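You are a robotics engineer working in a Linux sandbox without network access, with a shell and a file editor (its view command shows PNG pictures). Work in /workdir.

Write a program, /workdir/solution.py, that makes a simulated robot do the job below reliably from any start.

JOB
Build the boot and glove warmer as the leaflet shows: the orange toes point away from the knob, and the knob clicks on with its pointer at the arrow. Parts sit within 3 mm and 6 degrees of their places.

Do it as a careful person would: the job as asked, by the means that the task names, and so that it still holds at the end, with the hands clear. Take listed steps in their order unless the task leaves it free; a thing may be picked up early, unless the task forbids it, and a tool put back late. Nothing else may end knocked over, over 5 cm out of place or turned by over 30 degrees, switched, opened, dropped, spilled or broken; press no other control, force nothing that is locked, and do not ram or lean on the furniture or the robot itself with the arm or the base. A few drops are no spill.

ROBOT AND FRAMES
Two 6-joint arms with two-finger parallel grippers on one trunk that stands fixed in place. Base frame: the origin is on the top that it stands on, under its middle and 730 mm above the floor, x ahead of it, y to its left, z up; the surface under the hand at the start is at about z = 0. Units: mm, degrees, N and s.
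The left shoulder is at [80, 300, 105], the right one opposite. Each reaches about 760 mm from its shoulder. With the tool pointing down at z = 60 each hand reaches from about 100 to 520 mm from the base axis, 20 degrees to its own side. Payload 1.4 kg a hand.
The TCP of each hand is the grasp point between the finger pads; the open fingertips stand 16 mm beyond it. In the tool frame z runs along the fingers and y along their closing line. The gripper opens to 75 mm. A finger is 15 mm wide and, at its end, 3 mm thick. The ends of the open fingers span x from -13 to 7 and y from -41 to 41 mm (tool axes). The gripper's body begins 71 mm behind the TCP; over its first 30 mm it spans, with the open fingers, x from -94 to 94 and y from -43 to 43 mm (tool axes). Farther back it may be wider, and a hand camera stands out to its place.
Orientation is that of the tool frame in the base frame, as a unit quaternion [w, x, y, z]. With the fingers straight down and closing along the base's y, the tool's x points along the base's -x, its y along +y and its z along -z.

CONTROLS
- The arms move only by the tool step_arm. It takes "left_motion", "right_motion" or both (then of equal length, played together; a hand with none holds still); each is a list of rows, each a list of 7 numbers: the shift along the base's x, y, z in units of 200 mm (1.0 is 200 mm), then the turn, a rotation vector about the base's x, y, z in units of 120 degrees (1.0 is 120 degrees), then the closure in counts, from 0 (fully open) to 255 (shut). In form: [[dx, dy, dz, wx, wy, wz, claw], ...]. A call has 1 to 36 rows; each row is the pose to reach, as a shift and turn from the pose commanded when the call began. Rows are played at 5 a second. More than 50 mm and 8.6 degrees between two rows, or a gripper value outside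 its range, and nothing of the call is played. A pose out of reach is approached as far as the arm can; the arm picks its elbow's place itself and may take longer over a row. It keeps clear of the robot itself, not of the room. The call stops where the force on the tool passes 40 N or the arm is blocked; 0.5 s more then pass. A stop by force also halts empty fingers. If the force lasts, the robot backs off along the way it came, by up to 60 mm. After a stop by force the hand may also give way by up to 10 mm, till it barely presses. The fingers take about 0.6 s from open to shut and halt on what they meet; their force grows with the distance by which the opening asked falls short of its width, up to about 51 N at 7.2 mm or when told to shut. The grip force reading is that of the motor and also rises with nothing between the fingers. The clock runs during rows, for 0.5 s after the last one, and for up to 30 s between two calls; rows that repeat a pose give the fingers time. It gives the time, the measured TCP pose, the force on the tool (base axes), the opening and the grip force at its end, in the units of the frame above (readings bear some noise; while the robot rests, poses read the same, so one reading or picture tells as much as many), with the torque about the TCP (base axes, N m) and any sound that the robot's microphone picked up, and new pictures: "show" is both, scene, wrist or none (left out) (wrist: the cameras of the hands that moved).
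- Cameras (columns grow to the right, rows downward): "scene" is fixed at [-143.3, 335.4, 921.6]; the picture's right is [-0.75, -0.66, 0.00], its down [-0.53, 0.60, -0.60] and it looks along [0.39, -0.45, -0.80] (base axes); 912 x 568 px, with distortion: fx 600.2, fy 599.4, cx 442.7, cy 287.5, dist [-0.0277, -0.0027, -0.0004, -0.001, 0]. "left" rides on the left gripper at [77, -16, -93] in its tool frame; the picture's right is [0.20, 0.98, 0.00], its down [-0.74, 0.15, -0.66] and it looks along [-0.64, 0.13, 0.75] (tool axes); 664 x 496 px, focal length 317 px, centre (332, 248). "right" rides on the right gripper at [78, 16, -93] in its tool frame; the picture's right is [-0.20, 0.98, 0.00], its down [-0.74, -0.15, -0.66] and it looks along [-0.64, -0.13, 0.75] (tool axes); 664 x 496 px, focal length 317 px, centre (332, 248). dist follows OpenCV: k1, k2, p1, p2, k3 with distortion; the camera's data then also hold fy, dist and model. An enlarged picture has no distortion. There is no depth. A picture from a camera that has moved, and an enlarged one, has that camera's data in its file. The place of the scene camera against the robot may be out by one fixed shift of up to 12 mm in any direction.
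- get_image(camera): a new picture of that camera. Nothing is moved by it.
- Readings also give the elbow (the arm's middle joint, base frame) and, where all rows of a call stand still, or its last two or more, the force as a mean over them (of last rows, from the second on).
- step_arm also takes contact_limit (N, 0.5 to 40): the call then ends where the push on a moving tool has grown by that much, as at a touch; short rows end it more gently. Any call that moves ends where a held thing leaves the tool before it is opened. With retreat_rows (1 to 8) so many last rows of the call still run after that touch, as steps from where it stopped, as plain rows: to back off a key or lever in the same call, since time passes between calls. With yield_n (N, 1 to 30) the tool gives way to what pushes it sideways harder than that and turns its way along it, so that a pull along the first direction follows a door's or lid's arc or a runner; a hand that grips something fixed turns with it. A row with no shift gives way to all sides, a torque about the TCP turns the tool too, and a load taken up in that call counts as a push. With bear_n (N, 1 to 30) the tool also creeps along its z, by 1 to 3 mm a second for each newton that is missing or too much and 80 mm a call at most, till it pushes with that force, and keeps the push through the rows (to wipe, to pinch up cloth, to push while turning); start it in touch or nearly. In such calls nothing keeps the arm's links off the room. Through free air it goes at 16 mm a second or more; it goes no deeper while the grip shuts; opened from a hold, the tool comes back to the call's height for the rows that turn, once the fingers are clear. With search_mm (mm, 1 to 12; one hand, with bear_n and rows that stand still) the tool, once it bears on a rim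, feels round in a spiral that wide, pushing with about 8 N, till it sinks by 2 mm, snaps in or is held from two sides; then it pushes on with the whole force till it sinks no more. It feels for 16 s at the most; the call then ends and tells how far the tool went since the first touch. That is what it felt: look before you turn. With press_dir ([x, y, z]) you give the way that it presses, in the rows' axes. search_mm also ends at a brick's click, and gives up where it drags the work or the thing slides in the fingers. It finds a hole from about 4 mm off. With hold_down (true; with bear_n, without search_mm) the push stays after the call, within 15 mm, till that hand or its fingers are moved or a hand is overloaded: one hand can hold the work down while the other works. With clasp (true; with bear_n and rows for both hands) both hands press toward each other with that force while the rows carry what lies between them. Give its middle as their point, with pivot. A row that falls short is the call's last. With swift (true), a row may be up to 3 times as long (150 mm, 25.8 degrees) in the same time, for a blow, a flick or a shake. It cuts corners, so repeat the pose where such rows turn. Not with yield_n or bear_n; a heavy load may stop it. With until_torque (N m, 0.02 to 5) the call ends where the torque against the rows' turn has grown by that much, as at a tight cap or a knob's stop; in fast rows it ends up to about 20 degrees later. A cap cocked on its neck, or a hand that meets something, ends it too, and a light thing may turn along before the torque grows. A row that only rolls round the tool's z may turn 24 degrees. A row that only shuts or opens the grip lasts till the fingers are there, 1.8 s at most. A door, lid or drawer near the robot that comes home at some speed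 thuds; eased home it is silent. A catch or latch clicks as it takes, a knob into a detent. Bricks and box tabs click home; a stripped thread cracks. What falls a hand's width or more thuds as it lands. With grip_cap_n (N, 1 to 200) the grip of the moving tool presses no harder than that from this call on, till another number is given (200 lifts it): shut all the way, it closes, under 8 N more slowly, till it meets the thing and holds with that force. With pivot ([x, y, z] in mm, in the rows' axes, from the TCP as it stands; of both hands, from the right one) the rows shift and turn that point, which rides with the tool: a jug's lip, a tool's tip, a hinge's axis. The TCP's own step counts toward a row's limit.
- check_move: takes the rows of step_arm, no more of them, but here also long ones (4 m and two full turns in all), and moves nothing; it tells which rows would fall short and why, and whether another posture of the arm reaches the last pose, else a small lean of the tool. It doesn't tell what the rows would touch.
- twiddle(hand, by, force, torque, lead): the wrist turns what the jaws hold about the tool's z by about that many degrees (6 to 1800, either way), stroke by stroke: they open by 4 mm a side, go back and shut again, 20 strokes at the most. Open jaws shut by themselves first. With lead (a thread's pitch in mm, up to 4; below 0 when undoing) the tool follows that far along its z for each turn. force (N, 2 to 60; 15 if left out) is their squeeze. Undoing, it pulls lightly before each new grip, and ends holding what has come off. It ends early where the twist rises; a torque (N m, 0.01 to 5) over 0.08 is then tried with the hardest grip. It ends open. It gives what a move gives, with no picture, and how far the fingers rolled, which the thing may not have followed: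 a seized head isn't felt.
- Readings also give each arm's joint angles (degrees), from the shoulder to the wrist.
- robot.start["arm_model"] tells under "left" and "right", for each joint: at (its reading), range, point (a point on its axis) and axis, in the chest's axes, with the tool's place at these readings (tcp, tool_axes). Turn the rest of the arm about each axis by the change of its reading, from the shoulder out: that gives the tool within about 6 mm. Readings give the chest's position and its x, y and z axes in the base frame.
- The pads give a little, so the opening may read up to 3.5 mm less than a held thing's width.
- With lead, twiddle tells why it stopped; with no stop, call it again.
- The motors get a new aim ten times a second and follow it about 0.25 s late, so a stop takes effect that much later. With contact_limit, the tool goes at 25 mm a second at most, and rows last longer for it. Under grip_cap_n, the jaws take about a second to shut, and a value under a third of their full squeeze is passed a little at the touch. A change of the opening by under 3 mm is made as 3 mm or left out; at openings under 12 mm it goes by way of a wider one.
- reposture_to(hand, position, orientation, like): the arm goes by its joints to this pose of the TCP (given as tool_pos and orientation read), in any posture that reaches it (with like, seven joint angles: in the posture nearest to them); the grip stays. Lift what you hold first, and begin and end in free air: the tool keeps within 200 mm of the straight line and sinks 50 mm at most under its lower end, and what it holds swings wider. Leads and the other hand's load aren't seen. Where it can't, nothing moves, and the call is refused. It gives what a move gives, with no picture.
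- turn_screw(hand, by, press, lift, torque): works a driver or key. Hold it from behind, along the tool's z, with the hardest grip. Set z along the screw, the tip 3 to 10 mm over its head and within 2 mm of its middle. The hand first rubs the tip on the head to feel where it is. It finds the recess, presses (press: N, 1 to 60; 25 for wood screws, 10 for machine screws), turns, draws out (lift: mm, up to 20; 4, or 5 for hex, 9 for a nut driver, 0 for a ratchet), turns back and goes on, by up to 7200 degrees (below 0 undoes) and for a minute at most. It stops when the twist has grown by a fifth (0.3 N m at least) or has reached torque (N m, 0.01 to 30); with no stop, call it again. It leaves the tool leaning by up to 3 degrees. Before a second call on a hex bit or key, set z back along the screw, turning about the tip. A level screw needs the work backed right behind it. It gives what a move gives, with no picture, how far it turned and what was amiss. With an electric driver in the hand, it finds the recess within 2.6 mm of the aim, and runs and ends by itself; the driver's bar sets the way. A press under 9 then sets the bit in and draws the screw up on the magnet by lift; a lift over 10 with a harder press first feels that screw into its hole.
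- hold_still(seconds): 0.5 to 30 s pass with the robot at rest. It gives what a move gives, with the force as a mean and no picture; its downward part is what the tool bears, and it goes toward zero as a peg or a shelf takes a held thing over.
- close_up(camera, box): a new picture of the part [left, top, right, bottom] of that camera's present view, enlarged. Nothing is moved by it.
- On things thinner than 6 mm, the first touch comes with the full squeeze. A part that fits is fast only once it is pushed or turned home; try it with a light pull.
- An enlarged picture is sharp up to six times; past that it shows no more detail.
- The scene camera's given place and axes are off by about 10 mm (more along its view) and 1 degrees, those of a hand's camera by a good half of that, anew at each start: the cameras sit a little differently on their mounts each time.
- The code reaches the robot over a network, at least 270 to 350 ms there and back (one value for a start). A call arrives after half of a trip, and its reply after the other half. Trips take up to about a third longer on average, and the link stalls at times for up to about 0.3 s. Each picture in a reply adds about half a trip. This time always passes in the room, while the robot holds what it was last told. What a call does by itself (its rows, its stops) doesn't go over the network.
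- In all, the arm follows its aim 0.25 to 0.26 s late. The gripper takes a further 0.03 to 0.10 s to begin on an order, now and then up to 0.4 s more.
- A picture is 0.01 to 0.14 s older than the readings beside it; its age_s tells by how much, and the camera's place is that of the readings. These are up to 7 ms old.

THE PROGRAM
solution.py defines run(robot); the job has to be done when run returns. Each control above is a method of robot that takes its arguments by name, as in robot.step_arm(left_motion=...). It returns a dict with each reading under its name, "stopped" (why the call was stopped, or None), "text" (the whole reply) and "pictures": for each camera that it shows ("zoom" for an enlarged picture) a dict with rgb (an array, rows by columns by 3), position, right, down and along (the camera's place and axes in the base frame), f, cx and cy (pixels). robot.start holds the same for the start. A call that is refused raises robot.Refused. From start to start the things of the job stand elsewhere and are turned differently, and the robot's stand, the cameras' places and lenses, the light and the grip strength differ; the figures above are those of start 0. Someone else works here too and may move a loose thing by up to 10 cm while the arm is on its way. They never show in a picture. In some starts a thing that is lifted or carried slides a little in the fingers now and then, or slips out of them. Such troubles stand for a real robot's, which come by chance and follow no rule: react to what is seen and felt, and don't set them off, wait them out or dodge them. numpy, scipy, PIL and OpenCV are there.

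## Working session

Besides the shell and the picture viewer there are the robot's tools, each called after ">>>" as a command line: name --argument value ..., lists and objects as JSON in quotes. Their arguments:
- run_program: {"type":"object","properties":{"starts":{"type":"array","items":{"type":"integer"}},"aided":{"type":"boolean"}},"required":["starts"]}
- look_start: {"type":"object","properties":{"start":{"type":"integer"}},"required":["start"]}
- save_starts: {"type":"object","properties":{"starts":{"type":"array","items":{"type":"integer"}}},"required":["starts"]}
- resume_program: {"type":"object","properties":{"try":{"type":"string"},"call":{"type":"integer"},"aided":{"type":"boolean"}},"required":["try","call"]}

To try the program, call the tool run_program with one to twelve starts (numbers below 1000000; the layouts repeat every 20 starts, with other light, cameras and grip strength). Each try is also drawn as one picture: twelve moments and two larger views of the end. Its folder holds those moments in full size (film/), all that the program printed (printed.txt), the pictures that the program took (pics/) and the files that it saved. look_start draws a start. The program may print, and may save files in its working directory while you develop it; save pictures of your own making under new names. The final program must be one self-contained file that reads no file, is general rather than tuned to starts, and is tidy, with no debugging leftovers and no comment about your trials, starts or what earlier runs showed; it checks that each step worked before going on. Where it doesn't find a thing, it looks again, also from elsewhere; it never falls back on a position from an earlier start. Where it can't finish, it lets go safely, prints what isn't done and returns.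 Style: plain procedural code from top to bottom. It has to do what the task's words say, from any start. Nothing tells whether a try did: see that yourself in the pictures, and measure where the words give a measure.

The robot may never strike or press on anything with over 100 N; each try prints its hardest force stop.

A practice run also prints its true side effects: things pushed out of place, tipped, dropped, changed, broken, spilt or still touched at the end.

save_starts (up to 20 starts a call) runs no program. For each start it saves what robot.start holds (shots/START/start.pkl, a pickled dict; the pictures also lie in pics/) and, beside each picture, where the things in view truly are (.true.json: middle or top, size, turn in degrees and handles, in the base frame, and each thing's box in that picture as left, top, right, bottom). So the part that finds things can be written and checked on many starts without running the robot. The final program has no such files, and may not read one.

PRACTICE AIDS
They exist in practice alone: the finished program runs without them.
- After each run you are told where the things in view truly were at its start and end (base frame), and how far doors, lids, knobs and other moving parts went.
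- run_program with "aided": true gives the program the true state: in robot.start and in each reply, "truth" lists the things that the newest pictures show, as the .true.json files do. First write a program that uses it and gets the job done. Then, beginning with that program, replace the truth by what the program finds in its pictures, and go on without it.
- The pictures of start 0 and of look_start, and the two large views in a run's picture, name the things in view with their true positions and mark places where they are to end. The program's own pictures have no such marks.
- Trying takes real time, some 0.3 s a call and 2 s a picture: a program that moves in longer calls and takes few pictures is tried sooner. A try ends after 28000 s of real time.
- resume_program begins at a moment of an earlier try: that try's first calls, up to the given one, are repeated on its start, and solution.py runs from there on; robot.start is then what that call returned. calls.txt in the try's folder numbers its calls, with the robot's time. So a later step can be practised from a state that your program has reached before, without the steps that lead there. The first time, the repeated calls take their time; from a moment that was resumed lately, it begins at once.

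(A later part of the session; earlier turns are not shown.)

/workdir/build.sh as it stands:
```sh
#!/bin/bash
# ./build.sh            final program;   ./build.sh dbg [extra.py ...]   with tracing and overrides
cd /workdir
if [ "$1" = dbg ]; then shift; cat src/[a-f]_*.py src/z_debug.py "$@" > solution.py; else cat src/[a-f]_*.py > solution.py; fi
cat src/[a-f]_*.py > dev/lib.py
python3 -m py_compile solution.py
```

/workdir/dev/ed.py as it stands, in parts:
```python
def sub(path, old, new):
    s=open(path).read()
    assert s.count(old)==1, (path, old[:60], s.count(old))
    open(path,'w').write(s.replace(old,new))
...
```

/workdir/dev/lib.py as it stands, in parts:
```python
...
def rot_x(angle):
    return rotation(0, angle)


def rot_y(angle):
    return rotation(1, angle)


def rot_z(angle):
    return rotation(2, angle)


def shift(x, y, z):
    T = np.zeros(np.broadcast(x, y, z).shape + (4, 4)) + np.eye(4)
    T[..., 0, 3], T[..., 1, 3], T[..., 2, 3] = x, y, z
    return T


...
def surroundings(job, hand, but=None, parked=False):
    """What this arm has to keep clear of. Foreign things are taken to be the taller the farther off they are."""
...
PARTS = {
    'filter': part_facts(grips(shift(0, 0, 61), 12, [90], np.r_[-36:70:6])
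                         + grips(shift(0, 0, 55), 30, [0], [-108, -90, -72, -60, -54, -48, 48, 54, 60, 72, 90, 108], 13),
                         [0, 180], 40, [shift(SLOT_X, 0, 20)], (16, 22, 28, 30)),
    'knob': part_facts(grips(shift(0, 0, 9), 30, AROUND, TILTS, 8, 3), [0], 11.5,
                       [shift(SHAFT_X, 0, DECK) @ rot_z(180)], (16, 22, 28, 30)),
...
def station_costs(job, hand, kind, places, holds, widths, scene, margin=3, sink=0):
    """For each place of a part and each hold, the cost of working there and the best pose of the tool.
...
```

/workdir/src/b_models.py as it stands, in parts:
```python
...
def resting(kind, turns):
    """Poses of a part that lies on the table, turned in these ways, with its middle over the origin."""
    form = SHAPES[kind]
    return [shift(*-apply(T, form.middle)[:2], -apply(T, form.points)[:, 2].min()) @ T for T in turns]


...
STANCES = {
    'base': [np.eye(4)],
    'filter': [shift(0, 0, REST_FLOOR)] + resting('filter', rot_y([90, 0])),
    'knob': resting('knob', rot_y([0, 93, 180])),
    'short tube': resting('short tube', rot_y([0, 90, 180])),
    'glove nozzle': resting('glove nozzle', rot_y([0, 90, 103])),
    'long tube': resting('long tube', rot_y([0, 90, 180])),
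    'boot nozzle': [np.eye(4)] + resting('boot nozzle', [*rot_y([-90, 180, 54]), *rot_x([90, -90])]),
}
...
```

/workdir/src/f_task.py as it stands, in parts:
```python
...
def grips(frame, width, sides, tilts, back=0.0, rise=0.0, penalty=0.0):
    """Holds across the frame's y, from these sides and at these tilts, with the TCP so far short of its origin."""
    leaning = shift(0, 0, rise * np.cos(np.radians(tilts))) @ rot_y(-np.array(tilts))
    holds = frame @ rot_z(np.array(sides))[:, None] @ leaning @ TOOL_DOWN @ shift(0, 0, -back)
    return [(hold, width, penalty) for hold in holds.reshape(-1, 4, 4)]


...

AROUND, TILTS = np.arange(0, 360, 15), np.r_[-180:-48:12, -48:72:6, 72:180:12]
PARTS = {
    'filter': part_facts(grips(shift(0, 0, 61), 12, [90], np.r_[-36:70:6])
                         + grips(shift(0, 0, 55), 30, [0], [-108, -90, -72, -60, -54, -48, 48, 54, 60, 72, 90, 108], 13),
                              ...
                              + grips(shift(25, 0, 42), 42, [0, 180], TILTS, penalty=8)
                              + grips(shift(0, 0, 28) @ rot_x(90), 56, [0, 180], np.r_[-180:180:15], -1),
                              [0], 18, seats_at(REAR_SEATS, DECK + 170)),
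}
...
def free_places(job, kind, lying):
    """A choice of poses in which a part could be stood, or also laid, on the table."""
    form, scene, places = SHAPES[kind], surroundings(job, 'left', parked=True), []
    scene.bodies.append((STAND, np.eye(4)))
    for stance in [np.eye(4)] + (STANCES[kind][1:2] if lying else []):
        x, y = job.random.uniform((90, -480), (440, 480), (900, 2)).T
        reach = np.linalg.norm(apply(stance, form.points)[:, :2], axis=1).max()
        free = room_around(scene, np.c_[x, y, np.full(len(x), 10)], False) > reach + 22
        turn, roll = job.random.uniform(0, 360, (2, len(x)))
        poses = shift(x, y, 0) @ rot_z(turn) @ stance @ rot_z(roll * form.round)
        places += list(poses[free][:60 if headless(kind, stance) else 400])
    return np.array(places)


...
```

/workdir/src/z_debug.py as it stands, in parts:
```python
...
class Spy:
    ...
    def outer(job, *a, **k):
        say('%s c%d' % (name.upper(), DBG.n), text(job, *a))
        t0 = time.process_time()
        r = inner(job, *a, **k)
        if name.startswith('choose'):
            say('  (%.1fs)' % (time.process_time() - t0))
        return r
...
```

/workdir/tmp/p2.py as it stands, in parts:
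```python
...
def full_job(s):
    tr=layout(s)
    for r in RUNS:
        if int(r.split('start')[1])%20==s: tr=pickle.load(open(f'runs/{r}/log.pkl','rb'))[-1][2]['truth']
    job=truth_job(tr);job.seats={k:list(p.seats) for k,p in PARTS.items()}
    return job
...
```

```bash
cd /workdir && cat src/e_motion.py; cat src/z_debug.py
```

```text
# ---------------------------------------------------------------- keeping clear
# The moving arm is covered by balls (x, y, z, radius). The robot won't let them enter certain zones round its
# stand and its upper arms; each zone is a rounded box (pose, half sizes, radius) in the frame of the readings.

FINGER_BALLS = [(3, 2, 11, 6), (4, 4, -4, 6.5), (-10, 2, 7, 6.5), (2, 9, -27, 9), (-32, 5, -24, 13),
                (1, 17, -53, 12), (-45, 13, -55, 17), (-82, 16, -58, 14)]
BODY_BALLS = [(x, y, -81, 20) for x in (-6, -90) for y in (-22, 22)] + [(-44, 0, -115, 36), (-44, 0, -150, 33)]
ARM_BALLS = [(1, (0, 0, z), 46) for z in (110, 160, 210, 264)] + [(2, (x, 0, 55), 44) for x in (20, 75, 130, 185)] + [
    (3, (0, 0, 0), 48), (4, (0, 0, 0), 48)]
STAND_ZONES = [(shift(61, y, 0), (31, 106, 56), 0) for y in (300, -300)] + [
    (shift(-3, 0, 0), (0, 11, 30), 40), (shift(-80, 0, 322) @ rot_y(-19), (0, 0, 255), 20)]
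ARM_ZONES = [(shift(-4, 0, 16), (4, 2, 22), 44), (shift(0, 0, 130), (4, 5, 130), 28)]
FOREIGN_HEIGHTS = (125, 200, 280)
PARKED = np.array([-95.0, 0, 80, 64, 90, 0])


def hand_balls(hand, opening):
    camera = [(81, 18 * SIDE[hand], -100, 17), (89, 19 * SIDE[hand], -112, 17), (45, 10 * SIDE[hand], -102, 13)]
    fingers = [(x, s * (opening / 2 + y), z, r) for x, y, z, r in FINGER_BALLS for s in (1, -1)]
    return np.array(fingers + camera + BODY_BALLS)


def held_balls(held):
    """Balls that cover the part in the hand, in the tool's frame."""
    form = SHAPES[held.kind]
    radius = (form.high - form.low).min() / 2
    spans = [np.linspace(low + radius, high - radius, 1 + int((high - low - 2 * radius) / radius + 0.9))
             for low, high in zip(form.low, form.high)]
    centres = np.stack(np.meshgrid(*spans), axis=-1).reshape(-1, 3)
    return np.c_[apply(held.pose, centres), np.full(len(centres), 1.3 * radius)]


def holds_part(job, hand):
    return job.held is not None and job.held.hand == hand


def moving_balls(job, hand):
    balls = hand_balls(hand, job.opening[hand])
    return np.vstack([balls, held_balls(job.held)]) if holds_part(job, hand) else balls


def foreign_map(job):
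    """Cells taken by wide things that are no part of the job: where no table was seen and no part stands."""
    unknown = ~job.bare & (MAP_POINTS[..., 0] > 170) & ~footprints(table_bodies(job, doubtful=False), 8)
    unknown = cv2.morphologyEx(unknown.astype(np.uint8), cv2.MORPH_CLOSE, np.ones((5, 5)))
    return cv2.morphologyEx(unknown, cv2.MORPH_OPEN, np.ones((25, 25))) > 0


def surroundings(job, hand, but=None, parked=False):
    """What this arm has to keep clear of. Foreign things are taken to be the taller the farther off they are."""
    other_q = PARKED if parked else job.q[OTHER[hand]]
    bodies = table_bodies(job, but) + (placed(thing_pose(job.state, but), but.extras) if but else [])
    bodies.append((shape(arm_shape(true_links(job.state, OTHER[hand], other_q), True).pieces[2:]), np.eye(4)))
    foreign = foreign_map(job)
    free = [~foreign | (MAP_POINTS[..., 0] < start) for start in (0, 485, 530)]
    fields = [CELL * np.minimum(cv2.distanceTransform(cells.astype(np.uint8), cv2.DIST_L2, 5), 999) for cells in free]
    return SimpleNamespace(bodies=bodies, fields=fields, other_q=other_q)


def room_around(scene, points, table=True):
    """Distance from each point to the nearest obstacle, correct up to some 100 mm."""
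    cells = cells_of(points)
    room = points[:, 2].copy() if table else np.full(len(points), 999.0)
    for field, height in zip(scene.fields, FOREIGN_HEIGHTS):
        room = np.minimum(room, np.hypot(field[cells], np.maximum(points[:, 2] - height, 0)))
    tree = cKDTree(points, balanced_tree=False, compact_nodes=False)
    for form, T in scene.bodies:
        for part in form.pieces:
            near = np.array(tree.query_ball_point(apply(T, part.centre), part.radius + 90), int)
            near = near[np.linalg.norm(points[near] - apply(T, part.centre), axis=1) - part.radius < room[near]]
            beyond = apply(inverse(T), points[near]).astype(np.float32) @ FACETS.T.astype(np.float32)
            room[near] = np.minimum(room[near], (beyond - part.reach.astype(np.float32)).max(1, initial=-99))
    return room


def room_to_zones(zones, frame, points):
    gaps = []
    for T, half, radius in zones:
        beyond = abs(apply(inverse(frame @ T), points)) - half
        gaps.append(np.linalg.norm(np.maximum(beyond, 0), axis=-1) + np.minimum(beyond.max(-1), 0) - radius)
    return np.min(gaps, axis=0)


def clearances(job, hand, q, balls, scene, reserve=4):
    """Gap to the nearest obstacle for each row of joint readings and each ball of the hand and the arm."""
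    def centres(links):
        return np.concatenate([apply(links[-1], balls[:, :3])] + [apply(links[link], [at]) for link, at, _ in ARM_BALLS], axis=1)

    links = link_poses(hand, q)
    read, other = centres(links), link_poses(OTHER[hand], scene.other_q)
    room = np.minimum(room_to_zones(STAND_ZONES, np.eye(4), read), room_to_zones(ARM_ZONES, other[1], read))
    room[:, :len(balls)] = np.minimum(room[:, :len(balls)], room_to_zones(ARM_ZONES, links[1], read[:, :len(balls)]))
    room = np.minimum(room - reserve, room_around(scene, centres(true_links(job.state, hand, q)).reshape(-1, 3)).reshape(room.shape))
    return room - np.r_[balls[:, 3], [radius for _, _, radius in ARM_BALLS]]


def refused(job, hand, q):
    """Whether these joint readings are close to some that the arm has failed to reach."""
    return np.any(np.abs(q[..., None, :] - job.refused[hand]).max(-1) < 6, axis=-1)


def refuse(job, hand, q):
    job.refused[hand] = np.vstack([job.refused[hand], q])
    raise Trouble(f'the {hand} arm was held up on its way')


def stop_costs(job, hand, stops, balls, scene, margin):
    """Cost of each series of tool poses, given along the first axis; infinite where one can't be taken."""
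    q = joints_for(job.state, hand, stops)
    room = np.where(refused(job, hand, q), -99, joint_room(q)).min(0)
    costs = np.full(room.shape, np.inf)
    fine = room > margin
    if fine.any():
        gaps = clearances(job, hand, q[:, fine].reshape(-1, 6), balls, scene, 1.5 * margin)
        gaps = gaps.reshape(len(stops), fine.sum(), -1).min(0)
        twisted = np.abs(q[0][fine][:, 4:] - (90, 0)) @ (0.012, 0.005)
        costs[fine] = np.where(gaps.min(1) > margin - 3, 3 * np.exp(-gaps / 7).sum(1) + 4 * np.exp(-room[fine] / 5) + twisted, np.inf)
    return costs


def raised_joints(job, hand, q, rise):
    """The same hand position higher up, with the fingers leaning outward as far as that takes."""
    T = true_tool(job.state, hand, q)
    outward = rot_z(SIDE[hand] * q[0])
    leaning = outward @ rot_y(-np.arange(0, 70, 5)) @ inverse(outward)
    options = joints_for(job.state, hand, shift(*T[:3, 3] + (0, 0, rise)) @ leaning @ shift(*-T[:3, 3]) @ T)
    return options[joint_room(options) > 2][:1]


def find_route(job, hand, goal):
    """Joint readings from the present ones to the goal, between which the arm can move evenly."""
    start, scene = job.q[hand], surroundings(job, hand)
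    balls = moving_balls(job, hand)
    nodes = [start, goal] + [q for end in (start, goal) for rise in (50, 120, 210) for q in raised_joints(job, hand, end, rise)]
    for share in (0, 0.5, 1):
        turn, *_, roll = start + share * (goal - start)
        nodes.append(np.array([turn, -15, 95, 60, 90, roll]))
    random = np.random.default_rng(0)
    for _ in range(3):
        points = np.array(nodes[:2] + [q for q in nodes[2:] if not refused(job, hand, q)])
        first, second = np.triu_indices(len(points), 1)
        legs = points[first] + np.linspace(0, 1, 26)[:, None, None] * (points[second] - points[first])
        gaps = clearances(job, hand, legs.reshape(-1, 6), balls, scene).reshape(*legs.shape[:2], -1)
        allowed = np.minimum(gaps[[0, -1], 0].min(0) - 2, 4)
        tools = true_tool(job.state, hand, legs)
        lengths = np.sum(np.tensordot((1, 3), gap(tools[1:], tools[:-1]), 1), axis=0)
        graph = np.zeros((len(points), len(points)))
        graph[first, second] = (40 + lengths) * (1 + 25 * np.exp(-gaps.min(2) / 12).mean(0)) * np.all(gaps > allowed, axis=(0, 2))
        previous = dijkstra(graph, False, 1, return_predecessors=True)[1]
        if previous[0] >= 0:
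            route = [0]
            while route[-1] != 1:
                route.append(previous[route[-1]])
            return points[route]
        guesses = points[random.integers(len(points), size=60)] + random.normal(size=(60, 6)) * (15, 15, 15, 20, 20, 30)
        guesses = guesses[joint_room(guesses) > 2]
        nodes += list(guesses[np.argsort(-clearances(job, hand, guesses, balls, scene).min(1))[:8]])
    raise Trouble(f'the {hand} arm has no clear way')


# ---------------------------------------------------------------- moving and looking

def note_reply(job, reply):
    job.reply = reply
    job.q = {hand: read_joints(reply, hand) for hand in SIDE}
    return reply


def play_rows(job, hand, poses, **options):
    """One call that takes the tool's pose reading through these poses."""
    now = tool_pose(hand, job.q[hand])
    shifts = (poses[:, :3, 3] - now[:3, 3]) / 200
    turns = Rotation.from_matrix(poses[:, :3, :3] @ now[:3, :3].T).as_rotvec(degrees=True) / 120
    closure = 255 if job.gripping[hand] else round(255 * (1 - job.opening[hand] / 75))
    rows = np.c_[shifts, turns, np.full(len(poses), closure)].tolist()
    reply = note_reply(job, job.robot.step_arm(**{hand + '_motion': rows}, **options))
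    job.heard += str(reply.get('heard', ''))
    if job.held and reply[job.held.hand + '_grip_width'] < job.held.width - 6:
        job.hints.append(held_pose(job)[:3, 3])
        kind, job.held = job.held.kind, None
        raise Trouble(f'the {kind} slipped out of the fingers')
    return reply


def stay(job, hand, rows, **options):
    return play_rows(job, hand, np.array([tool_pose(hand, job.q[hand])] * rows), **options)


def follow(job, hand, route):
    """Move evenly in the joints from each set of readings to the next."""
    job.play[hand] = np.zeros(6)
    for goal in route:
        fine = tool_pose(hand, np.linspace(job.q[hand], goal, 41))
        distance, angle = gap(fine[1:], fine[:-1])
        steps = int(40 * max(distance.max() / 40, angle.max() / 7.5)) + 1
        poses = tool_pose(hand, np.linspace(job.q[hand], goal, steps + 1)[1:])
        for chunk in np.array_split(poses, 1 + (steps - 1) // 22):
            if play_rows(job, hand, chunk)['stopped'] or gap(tool_pose(hand, job.q[hand]), chunk[-1])[0] > 25:
                refuse(job, hand, goal)


def travel(job, hand, goal):
    """Go to these joint readings by a clear way, with the other arm parked."""
    for arm, q in ((OTHER[hand], PARKED), (hand, goal)):
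        if abs(job.q[arm] - q).max() > (8 if arm != hand else 0.3):
            follow(job, arm, find_route(job, arm, q)[1:])


def hand_pose(job, hand):
    return true_tool(job.state, hand, job.q[hand] + job.play[hand])


def held_pose(job):
    return hand_pose(job, job.held.hand) @ job.held.pose


def slide(job, hand, T, step=20, **options):
    """Move the tool in a straight line to the true pose T, by so many mm a row."""
    q = joints_for(job.state, hand, T) - job.play[hand]
    if joint_room(q) < -1.5:
        raise Trouble(f'a pose is out of the {hand} arm\'s reach')
    now = tool_pose(hand, job.q[hand])
    twist = to_twist(inverse(now) @ tool_pose(hand, q))
    steps = min(36, 1 + int(max(np.linalg.norm(twist[:3]) / step, np.linalg.norm(twist[3:]) / 5)))
    return play_rows(job, hand, now @ from_twist(np.linspace(0, 1, steps + 1)[1:, None] * twist), **options)


def reach(job, hand, T, within, step, point=(0, 0, 0)):
    """Slide the tool to the pose T and correct it until this point of it is so near its place."""
    for _ in range(5):
        slide(job, hand, T, step)
        now = hand_pose(job, hand)
        if np.linalg.norm((apply(now, point) - apply(T, point)) * (1, 1, 0.4)) < within and gap(now, T)[1] < 0.5 + within:
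            return
    if gap(now, T)[0] > 5:
        refuse(job, hand, joints_for(job.state, hand, T))


def take_view(job, hand):
    return make_view(stay(job, hand, 1, show='wrist')['pictures'][hand], job.reply, hand)


def look(job, hand):
    """Take a picture with this hand and study it."""
    view = take_view(job, hand)
    if holds_part(job, hand):
        measure_held(job, view)
    view.seen = study(job, view)
    job.play[hand] = view.q - job.q[hand]
    return view


def look_at(job, spot):
    """Look steeply down at a point from close by, with the hand that can do so best."""
    count, options = 1500, []
    turns = rot_z(job.random.uniform(0, 360, count)) @ rot_x(job.random.uniform(-30, 30, count)) @ rot_y(
        job.random.uniform(-10, 50, count)) @ TOOL_DOWN
    sights = np.c_[job.random.uniform((-0.65, -0.45), (0.65, -0.3), (count, 2)), np.ones(count)]
    for hand in SIDE:
        targets = apply(true_mount(job.state, hand), sights * job.random.uniform(200, 270, (count, 1)))
        tools = shift(*(spot - np.einsum('nij,nj->ni', turns[:, :3, :3], targets)).T) @ turns
        rays = apply(tools, MOUNT[hand][:3, 3]) - spot
        slant = np.degrees(np.arccos(rays[:, 2] / np.linalg.norm(rays, axis=1)))
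        costs = stop_costs(job, hand, tools[None], moving_balls(job, hand), surroundings(job, hand, parked=True), 6)
        costs += 0.1 * slant + 0.2 * np.maximum(175 - tools[:, 2, 3], 0)
        if holds_part(job, hand):
            costs += np.where(abs(sights[:, 0]) > 0.5, 3 + 0.2 * np.maximum(215 - tools[:, 2, 3], 0), np.inf)
        options.append((costs.min(), hand, tools[costs.argmin()]))
    cost, hand, tool = min(options, key=lambda option: option[0])
    if cost == np.inf:
        return None
    if not holds_part(job, hand):
        job.opening[hand], job.gripping[hand] = 75, False
    travel(job, hand, joints_for(job.state, hand, tool))
    return look(job, hand)


def likeliest_spot(job):
    """Where to search next: near where a thing was last known, else where no table was seen amid bare table."""
    x, y = MAP_POINTS[..., 0], MAP_POINTS[..., 1]
    promise = 0.2 + 60 * ~job.bare * cv2.blur(job.bare.astype(float), (41, 41)) ** 2
    for hint in job.hints:
        promise += 100 * np.exp(-np.hypot(x - hint[0], y - hint[1]) / 60) + 4 * (np.hypot(x - hint[0], y - hint[1]) < 300)
    promise *= (x > -80) & (x < 560) & (abs(y) < 820) & ~footprints(table_bodies(job) + [(STAND, np.eye(4))], 6)
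    best = cv2.GaussianBlur(promise * np.where(foreign_map(job), 0.02, 1) * 0.05 ** job.searched, (0, 0), 6).argmax()
    job.searched += np.hypot(x - x.flat[best], y - y.flat[best]) < 40
    return np.array([x.flat[best], y.flat[best], 25])


def find_all(job):
    """Look round until every thing is surely placed."""
    for _ in range(40):
        if not any(missing(job, kind) > 0 for kind in NEEDED):
            job.hints, job.searched[:] = [], 0
            job.base = next(thing for thing in job.things if thing.kind == 'base')
            return
        doubtful = next((thing for thing in job.things if thing.unsure and thing.eye is not None), None)
        if doubtful is None:
            view = look_at(job, likeliest_spot(job))
            job.searched += view.covered if view else 0
            continue
        look_at(job, middle_of(job, doubtful))
        if doubtful.unsure and doubtful is job.base:
            job.hints.append(middle_of(job, doubtful))
            doubtful.eye = None
        elif doubtful.unsure and doubtful in job.things:
            forget(job, doubtful)
    raise Failure('not found: ' + ', '.join(kind for kind in NEEDED if missing(job, kind) > 0))


# ================================================================ DEBUG ONLY
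import pickle, time, sys, traceback, copy
np.set_printoptions(precision=1, suppress=True, linewidth=200)
DBG = SimpleNamespace(n=0, job=None, looks=0, truth=[], log=open('trace.txt', 'w'), fits=[], calls=open('calls.pkl', 'wb'), zoom=False, resume=None, t0=time.time(), limit=3600, max_looks=220)
_KIND = {'air filter': 'filter', 'timer knob': 'knob', 'filter rest': 'rest', 'warmer base': 'base'}


def say(*a, loud=False):
    print(*a, file=DBG.log, flush=True)
    if loud:
        print(*a)


class Spy:
    def __init__(self, robot):
        self._r, self.start, self.Refused = robot, robot.start, robot.Refused

    def __getattr__(self, name):
        def call(**kw):
            if time.time() - DBG.t0 > DBG.limit or DBG.looks > DBG.max_looks:
                raise SystemError('guard')
            r = getattr(self._r, name)(**kw)
            DBG.n += 1
            pickle.dump((DBG.n, name, kw, {k: v for k, v in r.items() if k not in ('pictures',)}), DBG.calls); DBG.calls.flush()
            if 'truth' in r and r.get('pictures'):
                DBG.truth = r['truth']
            if name == 'step_arm':
                h = 'left' if 'left_motion' in kw else 'right'
                job = DBG.job
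                T = true_tool(job.state, h, read_joints(r, h) + job.play[h])
                o = {k: v for k, v in kw.items() if 'motion' not in k}
                extra = [l for l in r['text'].split('\n') if not l.startswith(('left_', 'right_', 'chest', 't:', 'truth', 'stopped')) and 'joints allow' not in l and len(l) < 400 and l]
                s = ''
                if job.held and job.held.hand == h and job.base:
                    P = inverse(thing_pose(job.state, job.base)) @ T @ job.held.pose
                    s = 'part %s' % P[:3, 3]
                say('  c%d t%.1f %s n%d' % (DBG.n, r['t'], h[0], len(kw[h + '_motion'])), T[:3, 3], s, 'F', np.array(r[h + '_ft_force']), 'w', r[h + '_grip_width'], ' '.join('%s=%s' % kv for kv in o.items() if kv[0] not in ('press_dir', 'show')), (r['stopped'] or '')[:110], ' | '.join(extra)[:300] if 'show' not in o else '')
            return r
        return call


def snapshot(job):
    return {k: v for k, v in vars(job).items() if k not in ('robot', 'reply', 'charts', 'searched')}


_fit_pose = fit_pose
def fit_pose(*a):
    r = _fit_pose(*a)
    DBG.fits.append(r)
    return r


def truth_of(kind, T):
    c = apply(T, (SHAPES[kind].low + SHAPES[kind].high) / 2)
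    o = [(np.linalg.norm(c - t['centre']), i) for i, t in enumerate(DBG.truth) if _KIND.get(t['name'], t['name']) == kind]
    if not o:
        return ''
    t = DBG.truth[min(o)[1]]
    return 'est-true %s true %s yaw %s tilt %s' % (c - t['centre'], t['centre'], t['yaw'], t['tilt'])


_take_view = take_view
def take_view(job, hand):
    view = _take_view(job, hand)
    DBG.looks += 1
    pic = job.reply['pictures'][hand]
    reply = {k: v for k, v in job.reply.items() if k not in ('pictures', 'text')}
    call, zoom = DBG.n, None
    if DBG.zoom and job.held and DBG.zoom(job):
        z = job.robot.close_up(camera=hand, box=[170, 60, 500, 306])['pictures']['zoom']
        zoom = dict(z, rgb=cv2.imencode('.png', z['rgb'])[1])
    pickle.dump(dict(job=snapshot(job), hand=hand, call=call, zoom=zoom, reply=reply, picture={k: v for k, v in pic.items() if k != 'rgb'},
                     jpg=cv2.imencode('.png', pic['rgb'])[1], tables=getattr(DBG, 'tables', None)), open('look%03d.pkl' % DBG.looks, 'wb'))
    return view


_table_colour = table_colour
def table_colour(job, views):
    t = _table_colour(job, views)
    DBG.tables = {**getattr(DBG, 'tables', {}), views[0].hand: t}
    return t


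_look = look
def look(job, hand, *a, **k):
    DBG.fits = []
    t0 = time.process_time()
    view = _look(job, hand, *a, **k)
    say(' LOOK %d %.1fs seen' % (DBG.looks, time.process_time() - t0), [t.kind[:2] for t in view.seen], 'shares', ' '.join('%.2f/%d' % (f.share, f.count) for f in DBG.fits[:7]), 'play', np.array2string(job.play[hand], precision=2), 'unsure', [t.kind for t in job.things if t.unsure])
    if job.held and job.held.hand == hand:
        P = held_pose(job)
        B = inverse(thing_pose(job.state, job.base)) @ P
        say('   held slip', to_twist(job.held.pose @ inverse(job.held.unslipped)), 'in base', B[:3, 3], 'axis', np.degrees(B[:2, 2]), 'head %.1f' % heading(B), truth_of(job.held.kind, P))
    if DBG.truth and job.base:
        say('   base', job.state[job.base.slot], truth_of('base', thing_pose(job.state, job.base)))
    return view


def traced(name, text):
    inner = globals()[name]

    def outer(job, *a, **k):
        say('%s c%d' % (name.upper(), DBG.n), text(job, *a))
        t0 = time.process_time()
        r = inner(job, *a, **k)
        if name.startswith('choose'):
            say('  (%.1fs)' % (time.process_time() - t0))
        return r
    globals()[name] = outer


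traced('pick', lambda job, thing, hand, hold, w, m: '%s %s at %s tilt %.0f%s%s' % (thing.kind, hand, job.state[thing.slot], lean(hold @ TOOL_DOWN) * np.sign(1e-6 - hold[2, 0]), ' TIGHT' * (m < 3), ' STANCE %s w%d' % (thing.stance[2], w) if thing.stance[2, 2] < .9 else ''))
traced('set_down', lambda job, goal: goal[:3, 3])
traced('push_home', lambda job, goal: '%s %s' % (job.held.kind, goal[:3, 3]))
traced('choose_pick', lambda job, things: things[0].kind)
traced('choose_goal', lambda job, due: '')
traced('look_at', lambda job, spot: '%s missing %s' % (spot, {k: missing(job, k) for k in NEEDED if missing(job, k)}))
_measure_seated = measure_seated
def measure_seated(job, view, kind, seat):
    e = _measure_seated(job, view, kind, seat)
    say('SEATED', kind, None if e is None else to_twist(e), '%.2f/%d' % (DBG.fits[-1].share, DBG.fits[-1].count), truth_of(kind, thing_pose(job.state, job.base) @ seat))
    return e


_advance = advance
def advance(job, kind):
    try:
        _advance(job, kind)
    except Trouble as t:
        say('TROUBLE c%d' % DBG.n, t)
        raise


_new_job = new_job
def new_job(robot):
    DBG.job = _new_job(Spy(robot))
    return DBG.job


_survey = survey
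def survey(job):
    if DBG.resume:
        d = pickle.load(open(DBG.resume, 'rb'))
        vars(job).update(d['job'])
        for t in job.things:
            t.extras = [(SHAPES[min(SHAPES, key=lambda k: abs(SHAPES[k].high - f.high).sum())], T) for f, T in t.extras]
        DBG.tables, DBG.n = d['tables'], d['call']
        job.charts = {h: colour_chart(t) for h, t in d['tables'].items()}
        look(job, d['hand'])
        return
    _survey(job)
    for t in job.things:
        say('THING', t.kind, job.state[t.slot], '?' * int(t.unsure))
    say('missing', {k: missing(job, k) for k in NEEDED if missing(job, k)})


_run = run
def run(robot):
    t0 = time.time()
    try:
        _run(robot)
    except Exception:
        say(traceback.format_exc())
        print(traceback.format_exc().strip().split('\n')[-1])
    say('done', len(DBG.job.done), 'calls', DBG.n, 'looks', DBG.looks, 'real %.0f s' % (time.time() - t0), 'cpu %.0f' % time.process_time(), loud=True)
```

```bash
cd /workdir && cat tmp/p6.py; echo ------; cat tmp/p7.py; echo ------; cat dev/ed.py; echo -----; cat tmp/sum.py
```

```text
# dropped-part Monte Carlo: p6.py kind n
import sys;sys.path.insert(0,'tmp')
from p2 import *
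from multiprocessing import Pool
cv2.setNumThreads(1)
order=list(PARTS)
def setup(kind,seed,si):
    rng=np.random.default_rng(seed)
    while True:
        s=int(rng.integers(20));job=full_job(s)
        if job.base is None or not any(t.kind==kind for t in job.things): continue
        for k in order[:order.index(kind)]:
            job.base.extras+=[(SHAPES[k],x) for x in job.seats[k]];job.seats[k]=[]
            for t in [t for t in job.things if t.kind==k]:
                if t.extras: t.kind,t.stance,t.extras='rest',np.eye(4),[]
                else: job.things.remove(t)
        own=[t for t in job.things if t.kind==kind];th=own[0]
        for t in own[1:]:
            job.things.remove(t);job.base.extras.append((SHAPES[kind],job.seats[kind].pop(int(rng.integers(len(job.seats[kind]))))))
        a,b=job.state[th.slot][:2].copy(),job.state[job.base.slot][:2]
        if th.extras: th.kind,th.stance,th.extras='rest',np.eye(4),[]
        else: job.things.remove(th)
        for t in job.things: t.checked=True
        for _ in range(50):
            p=a+(b-a)*rng.uniform(0,1)+rng.normal(size=2)*50
            t=add_thing(job,kind,*p,rng.uniform(0,360),STANCES[kind][si],(1,1,1));t.unsure=False;t.checked=True
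            own=footprints(thing_bodies(job,t),0)
            if (own&footprints(table_bodies(job)+[(STAND,np.eye(4))],1)).any() or (own&~job.bare).any() or p[0]<-40: continue
            job.things.append(t);return s,job,t
def one(a):
    kind,seed,si=a;s,job,t=setup(kind,seed,si);x=job.state[t.slot].copy();t0=time.time()
    out=play(job,[kind]);return '%s st%d seed%d L%d %s base %s:%s %s %.0fs'%(kind,si,seed,s,x,job.state[job.base.slot][:2],out[:110],'FAIL' if job.seats[kind] else 'ok',time.time()-t0)
if __name__=='__main__':
    A=[(k,100*si+i,si) for k in sys.argv[2:] for si in range(1,len(STANCES[k])) for i in range(int(sys.argv[1]))]
    with Pool(2) as p:
        for r in p.imap(one,A): print(r,flush=True)
------
import sys;sys.path.insert(0,'tmp')
from p2 import *
B=hand_balls('right',60)
for t in range(-72,73,12):
    T=rot_y(-t)@TOOL_DOWN;P=apply(T,B[:,:3]);z=P[:,2]-B[:,3];print(t,'lowest %.0f'%z.min(),B[z.argmin()])
job=full_job(5);job.things=[job.base];part=PARTS['boot nozzle']
for si,st in enumerate(STANCES['boot nozzle']):
    places=np.array([shift(300,-300,0)@rot_z(a)@st for a in range(0,360,30)])
    c=station_costs(job,'right','boot nozzle',places,part.holds,part.widths,surroundings(job,'right',parked=True))[0].min(0)
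    print(si,st[2],[(i,int(x)) for i,x in enumerate(c) if x<99])
------
def sub(path, old, new):
    s=open(path).read()
    assert s.count(old)==1, (path, old[:60], s.count(old))
    open(path,'w').write(s.replace(old,new))
def between(path, a, b, new):
    s=open(path).read(); i=s.index(a); j=s.index(b,i) if b else len(s)
    open(path,'w').write(s[:i]+new+s[j:])
-----
import sys,re,glob
# compact summary of traces: sum.py run-prefix
for f in sorted(glob.glob(f'runs/{sys.argv[1]}*/trace.txt')):
    print('==',f);L=open(f).read().split('\n');cur='';n=0;la=0
    for l in L:
        if l.startswith(('PICK','SET_DOWN','TROUBLE','done')) or l.startswith('PUSH_HOME'):
            if la: cur+=' look_at*%d'%la;la=0
            if l.startswith('PUSH'): cur+=' |PUSH '+l.split()[1];continue
            if cur: print(cur);n+=1
            cur=re.sub(r'\s+',' ',l)[:75]
            if n>45: break
        elif l.startswith('LOOK_AT'): la+=1
        elif 'bear_n' in l and ' part ' in l:
            z=float(re.search(r'part \[(.*?)\]',l).group(1).split()[2]);cur+=' %s%s:%.1f'%('S' if 'search' in l else '',re.search(r'bear_n=(\d+)',l).group(1),z)+('♪' if 'sound' in l.lower() or 'click' in l else '')
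        elif l.startswith('SEATED'): cur+=' => '+re.sub(r'\s+',' ',re.sub(r'est-true.*?true','T',l[l.index('[') if 'None' not in l else 7:]))
    print(cur)
```

```bash
cd /workdir && cat tmp/p2.py && cat > tmp/e1.py <<'EOF'
import sys;sys.path.insert(0,'dev')
from ed import *
sub('src/f_task.py',"""                              + grips(shift(0, 0, 28) @ rot_x(90), 56, [0, 180], np.r_[-180:180:15], -1),
""","""                              + grips(shift(0, 0, 12), 42, [0, 180], [-138, -132, -126, 126, 132, 138], penalty=8)
                              + grips(shift(0, 0, 28) @ rot_x(90), 56, [0, 180], DIAGONALS, 9),
""")
sub('src/f_task.py',"""AROUND, TILTS = np.arange(0, 360, 15), np.r_[-180:-48:12, -48:72:6, 72:180:12]
""","""AROUND, TILTS = np.arange(0, 360, 15), np.r_[-180:-48:12, -48:72:6, 72:180:12]
DIAGONALS = np.add.outer([-135, -45, 45, 135], [-6, -3, 0, 3, 6]).ravel()
""")
sub('src/b_models.py',"*rot_y([-90, 180, 54])","*rot_y([-90, 177, 54])")
sub('src/f_task.py',"""    for stance in [np.eye(4)] + (STANCES[kind][1:2] if lying else []):
""","""    laid = resting(kind, rot_y([20, 93, 108])) if kind == 'knob' else STANCES[kind][1:2]
    for stance in [np.eye(4)] + laid * lying:
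""")
EOF
python3 tmp/e1.py && ./build.sh dbg && (OMP_NUM_THREADS=1 timeout 560 python3 tmp/p6.py 4 'boot nozzle' knob 2>&1 | cut -c1-210)
```

```text
import sys;sys.path.insert(0,'tmp')
from p1 import *
import os
def play(job,kinds=PARTS):
    out=''
    for kind0 in kinds:
        try:
          for _ in range(8):
            kind=kind0
            if not job.seats[kind] or not any(t.kind==kind for t in job.things): break
            t0=time.time()
            th,hand,hold,w,m=choose_pick(job,next_things(job,kind0));kind=th.kind
            fallen=th.stance[2,2]<.9
            if th.extras: th.kind,th.stance,th.extras='rest',np.eye(4),[]
            else: job.things.remove(th)
            job.held=SimpleNamespace(kind=kind,hand=hand,pose=inverse(hold),width=w,failures=0,fallen=fallen)
            seat,goal=choose_goal(job,kind0);job.held=None
            out+=' %s%s%.0f'%(kind[0],hand[0].upper(),lean(hold@TOOL_DOWN)*np.sign(1e-6-hold[2,0]))+'!'*(m<3)+'x'*int(kind[0]=='b' and hold[0,3]>10)+('w%d'%w if w not in (12,30,42) else '')+('(%.0fs)'%(time.time()-t0) if time.time()-t0>4 else '')
            if seat is None:
                out+='>' if goal[2,2]>.9 else '_>'
                stance = np.eye(4) if goal[2, 2] > 0.9 else STANCES[kind][1]
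                turn = heading(goal) if goal[2, 2] > 0.9 else heading(goal @ rot_y(-90)) + 180 * (stance[0, 2] < 0)
                x, y, _ = goal[:3, 3] - apply(rot_z(turn), stance[:3, 3])
                t=add_thing(job,kind,x,y,turn,stance,(1,1,1));t.unsure=False;job.things.append(t)
                if np.linalg.norm(apply(thing_pose(job.state,t),SHAPES[kind].middle)-apply(goal,SHAPES[kind].middle))>1: out+='BADPOSE'
            else:
                job.base.extras.append((SHAPES[kind],job.seats[kind].pop(seat)))
        except Trouble as e: out+=' !!%s %s!!'%(e,[job.state[t.slot] for t in job.things if t.kind==kind]);job.held=None
    return out
def full_job(s):
    tr=layout(s)
    for r in RUNS:
        if int(r.split('start')[1])%20==s: tr=pickle.load(open(f'runs/{r}/log.pkl','rb'))[-1][2]['truth']
    job=truth_job(tr);job.seats={k:list(p.seats) for k,p in PARTS.items()}
    return job
if __name__=='__main__':
  for s in map(int,sys.argv[1:]):
    job=full_job(s);t0=time.time()
    if job.base is None: print(s,'no base');continue
    out=play(job)
    print(s,job.state[job.base.slot],out,'%.0fs'%(time.time()-t0),flush=True)
multiprocessing.pool.RemoteTraceback: 
"""
Traceback (most recent call last):
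  File "/workdir/tmp/p6.py", line 32, in one
    out=play(job,[kind]);return '%s st%d seed%d L%d %s base %s:%s %s %.0fs'%(kind,si,seed,s,x,job.state[job.base.slot][:2],out[:110],'FAIL' if job.seats[kind] else 'ok',time.time()-t0)
  File "/workdir/tmp/p2.py", line 17, in play
    seat,goal=choose_goal(job,kind0);job.held=None
              ~~~~~~~~~~~^^^^^^^^^^^
  File "/workdir/dev/lib.py", line 1561, in choose_goal
    places = free_places(job, held.kind, held.fallen)
  File "/workdir/dev/lib.py", line 1510, in free_places
    for stance in [np.eye(4)] + laid * lying:
                                ~~~~~^~~~~~~
TypeError: can't multiply sequence by non-int of type 'numpy.bool'
"""

The above exception was the direct cause of the following exception:

Traceback (most recent call last):
  File "/workdir/tmp/p6.py", line 36, in <module>
    for r in p.imap(one,A): print(r,flush=True)
             ~~~~~~^^^^^^^
TypeError: can't multiply sequence by non-int of type 'numpy.bool'
```

```bash
cd /workdir && sed -i 's/\[np.eye(4)\] + laid \* lying:/[np.eye(4)] + (laid if lying else []):/' src/f_task.py && ./build.sh dbg && (OMP_NUM_THREADS=1 timeout 560 python3 tmp/p6.py 4 'boot nozzle' knob 2>&1 | cut -c1-210)
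```

```text
boot nozzle st1 seed100 L15 [275.  430.2 226.5] base [255. 200.]: bL96x(7s)_> bR-42(6s)> bL42 ok 13s
boot nozzle st1 seed101 L6 [332.1 -29.3 106. ] base [ 255. -200.]: bR-72x(5s)_> bL-42(5s)> bR48 ok 10s
boot nozzle st1 seed102 L3 [ -26.1 -135.8  194.3] base [ 205. -350.]: bL-36x(4s)> bR48 ok 4s
boot nozzle st1 seed103 L11 [  50.5 -150.7  252.5] base [ 205. -350.]: bL-42(5s)> bR48 ok 5s
boot nozzle st2 seed200 L0 [136.3  11.1  14.8] base [ 255. -200.]: !!no hand can take a boot nozzle []!! FAIL 5s
boot nozzle st2 seed201 L5 [397.7 174.5  32.5] base [255.   0.]: !!no hand can take a boot nozzle []!! FAIL 8s
boot nozzle st2 seed202 L3 [ 149.2 -174.2   76.5] base [ 205. -350.]: !!no hand can take a boot nozzle []!! FAIL 6s
boot nozzle st2 seed203 L6 [350.2  18.3 114.1] base [ 255. -200.]: !!no hand can take a boot nozzle []!! FAIL 7s
boot nozzle st3 seed300 L0 [ 123.1 -110.5  326.2] base [ 255. -200.]: bR-36(4s)> bR48 ok 4s
boot nozzle st3 seed301 L4 [ 306.3 -160.9  318.4] base [255.  50.]: bR54 ok 0s
boot nozzle st3 seed302 L15 [112.2 513.7 273.2] base [255. 200.]: bL-24(6s)> bL42 ok 7s
boot nozzle st3 seed303 L4 [ 305.4 -128.3  109. ] base [255.  50.]: bR72 ok 0s
boot nozzle st4 seed400 L15 [173.  589.3 354.3] base [255. 200.]: bL90w56(7s)_> bR-36x(6s)> bL48 ok 12s
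boot nozzle st4 seed401 L13 [406.6 -34.2 171.8] base [ 255. -100.]: !!no hand can take a boot nozzle []!! FAIL 7s
boot nozzle st4 seed402 L14 [411.1 375.8 132.1] base [255. 100.]: bL90w56(6s)_> bR-42(6s)> bL48 ok 11s
boot nozzle st4 seed403 L13 [ 426.3 -152.2  167.5] base [ 255. -100.]: !!no hand can take a boot nozzle []!! FAIL 7s
boot nozzle st5 seed500 L13 [401.5 -41.1 200.5] base [ 255. -100.]: !!no hand can take a boot nozzle []!! FAIL 7s
boot nozzle st5 seed501 L17 [354.4 275.8 103.6] base [255. 100.]: bL90w56(6s)_> bL-42(5s)> bL42 ok 11s
boot nozzle st5 seed502 L4 [ 343.  -128.7  179.3] base [255.  50.]: !!no hand can take a boot nozzle []!! FAIL 8s
boot nozzle st5 seed503 L5 [436.2 103.3 357.5] base [255.   0.]: !!no hand can take a boot nozzle []!! FAIL 8s
knob st1 seed100 L15 [337.   31.2 359.2] base [255. 200.]: kL84(10s)_>BADPOSE kR-42(9s)>BADPOSE kL6 ok 19s
knob st1 seed101 L6 [ 228.3 -494.8  140.5] base [ 255. -200.]: kR-84(8s)_>BADPOSE kR66(8s)>BADPOSE kR30 ok 15s
knob st1 seed102 L3 [ 284.2 -536.1  246.6] base [ 205. -350.]: !!no hand can take a knob []!! FAIL 12s
knob st1 seed103 L11 [ 243.6 -629.5  308.7] base [ 205. -350.]: kR108(8s)_> kL84(8s)_> kL-48(9s)>BADPOSE kL0(4s)> kR0 ok 29s
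knob st2 seed200 L0 [ 394.6 -512.5   15.9] base [ 255. -200.]: kR156(9s)_>BADPOSE kL-48(8s)>BADPOSE kR6 ok 17s
knob st2 seed201 L5 [ 193.6 -174.4  246.3] base [255.   0.]: kR156!(13s)_>BADPOSE kR108(10s)_> kL-42(9s)>BADPOSE kL6 ok 31s
knob st2 seed202 L3 [ 193.  -547.6  108.2] base [ 205. -350.]: !!no hand can take a knob []!! FAIL 12s
knob st2 seed203 L6 [ 155.8 -349.5  321.7] base [ 255. -200.]: !!no hand can take a knob []!! FAIL 12s
```

```bash
cd /workdir && cat > tmp/p7.py <<'EOF'
import sys;sys.path.insert(0,'tmp')
from p2 import *
job=full_job(5);job.things=[job.base];part=PARTS['boot nozzle']
def name(i):
    h=part.holds[i];d=-h[:3,2]
    return '%d:(%.0f,%.0f,%.0f)a%.0f%s'%(i,*h[:3,3],np.degrees(np.arctan2(d[0],d[2])) if part.widths[i]==42 else np.degrees(np.arctan2(d[0],d[1])),'w'*int(part.widths[i]>50))
R={}
for si,st in enumerate(STANCES['boot nozzle']):
    places=np.array([shift(x,-300,0)@rot_z(a)@st for a in range(0,360,30) for x in (250,350,430)])
    c=station_costs(job,'right','boot nozzle',places,part.holds,part.widths,surroundings(job,'right',parked=True))[0]
    R[si]=(c<99).sum(0)
for a,b in ((2,1),(2,3),(4,1),(5,1),(1,0)):
    print(a,b,[name(i)+' %d/%d'%(R[a][i],R[b][i]) for i in np.nonzero(R[a]*R[b])[0]])
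print([name(i)+' %d'%R[2][i] for i in np.nonzero(R[2])[0] if i>=160])
print([name(i)+' %d'%R[1][i] for i in np.nonzero(R[1])[0] if i>=160])
EOF
python3 tmp/p7.py
```

```text
2 1 ['162:(0,0,12)a126 11/11', '170:(0,0,12)a132 9/16', '171:(0,0,12)a138 13/13']
2 3 []
4 1 ['175:(7,6,28)a48w 16/11', '176:(7,6,28)a51w 13/11', '210:(6,7,28)a42w 12/13', '211:(6,7,28)a39w 14/13']
5 1 ['180:(6,-7,28)a138w 12/13', '181:(6,-7,28)a141w 14/13', '205:(7,-6,28)a132w 16/11', '206:(7,-6,28)a129w 13/11']
1 0 ['12:(0,0,36)a42 13/11', '68:(0,0,36)a54 13/11', '91:(25,0,42)a48 17/6', '92:(25,0,42)a42 12/7', '93:(25,0,42)a36 11/11', '94:(25,0,42)a30 7/14', '146:(25,0,42)a42 7/13', '147:(25,0,42)a48 8/9', '148:(25,0,42)a54 12/9', '149:(25,0,42)a60 14/5']
['160:(0,0,12)a138 16', '161:(0,0,12)a132 14', '162:(0,0,12)a126 11', '163:(0,0,12)a-126 5', '164:(0,0,12)a-132 7', '165:(0,0,12)a-138 11', '166:(0,0,12)a-138 17', '167:(0,0,12)a-132 14', '168:(0,0,12)a-126 11', '170:(0,0,12)a132 9', '171:(0,0,12)a138 13']
['162:(0,0,12)a126 11', '169:(0,0,12)a126 16', '170:(0,0,12)a132 16', '171:(0,0,12)a138 13', '175:(7,6,28)a48w 11', '176:(7,6,28)a51w 11', '177:(7,-6,28)a129w 16', '178:(7,-6,28)a132w 16', '179:(6,-6,28)a135w 16', '180:(6,-7,28)a138w 13', '181:(6,-7,28)a141w 13', '205:(7,-6,28)a132w 11', '206:(7,-6,28)a129w 11', '207:(7,6,28)a51w 16', '208:(7,6,28)a48w 16', '209:(6,6,28)a45w 16', '210:(6,7,28)a42w 13', '211:(6,7,28)a39w 13']
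```

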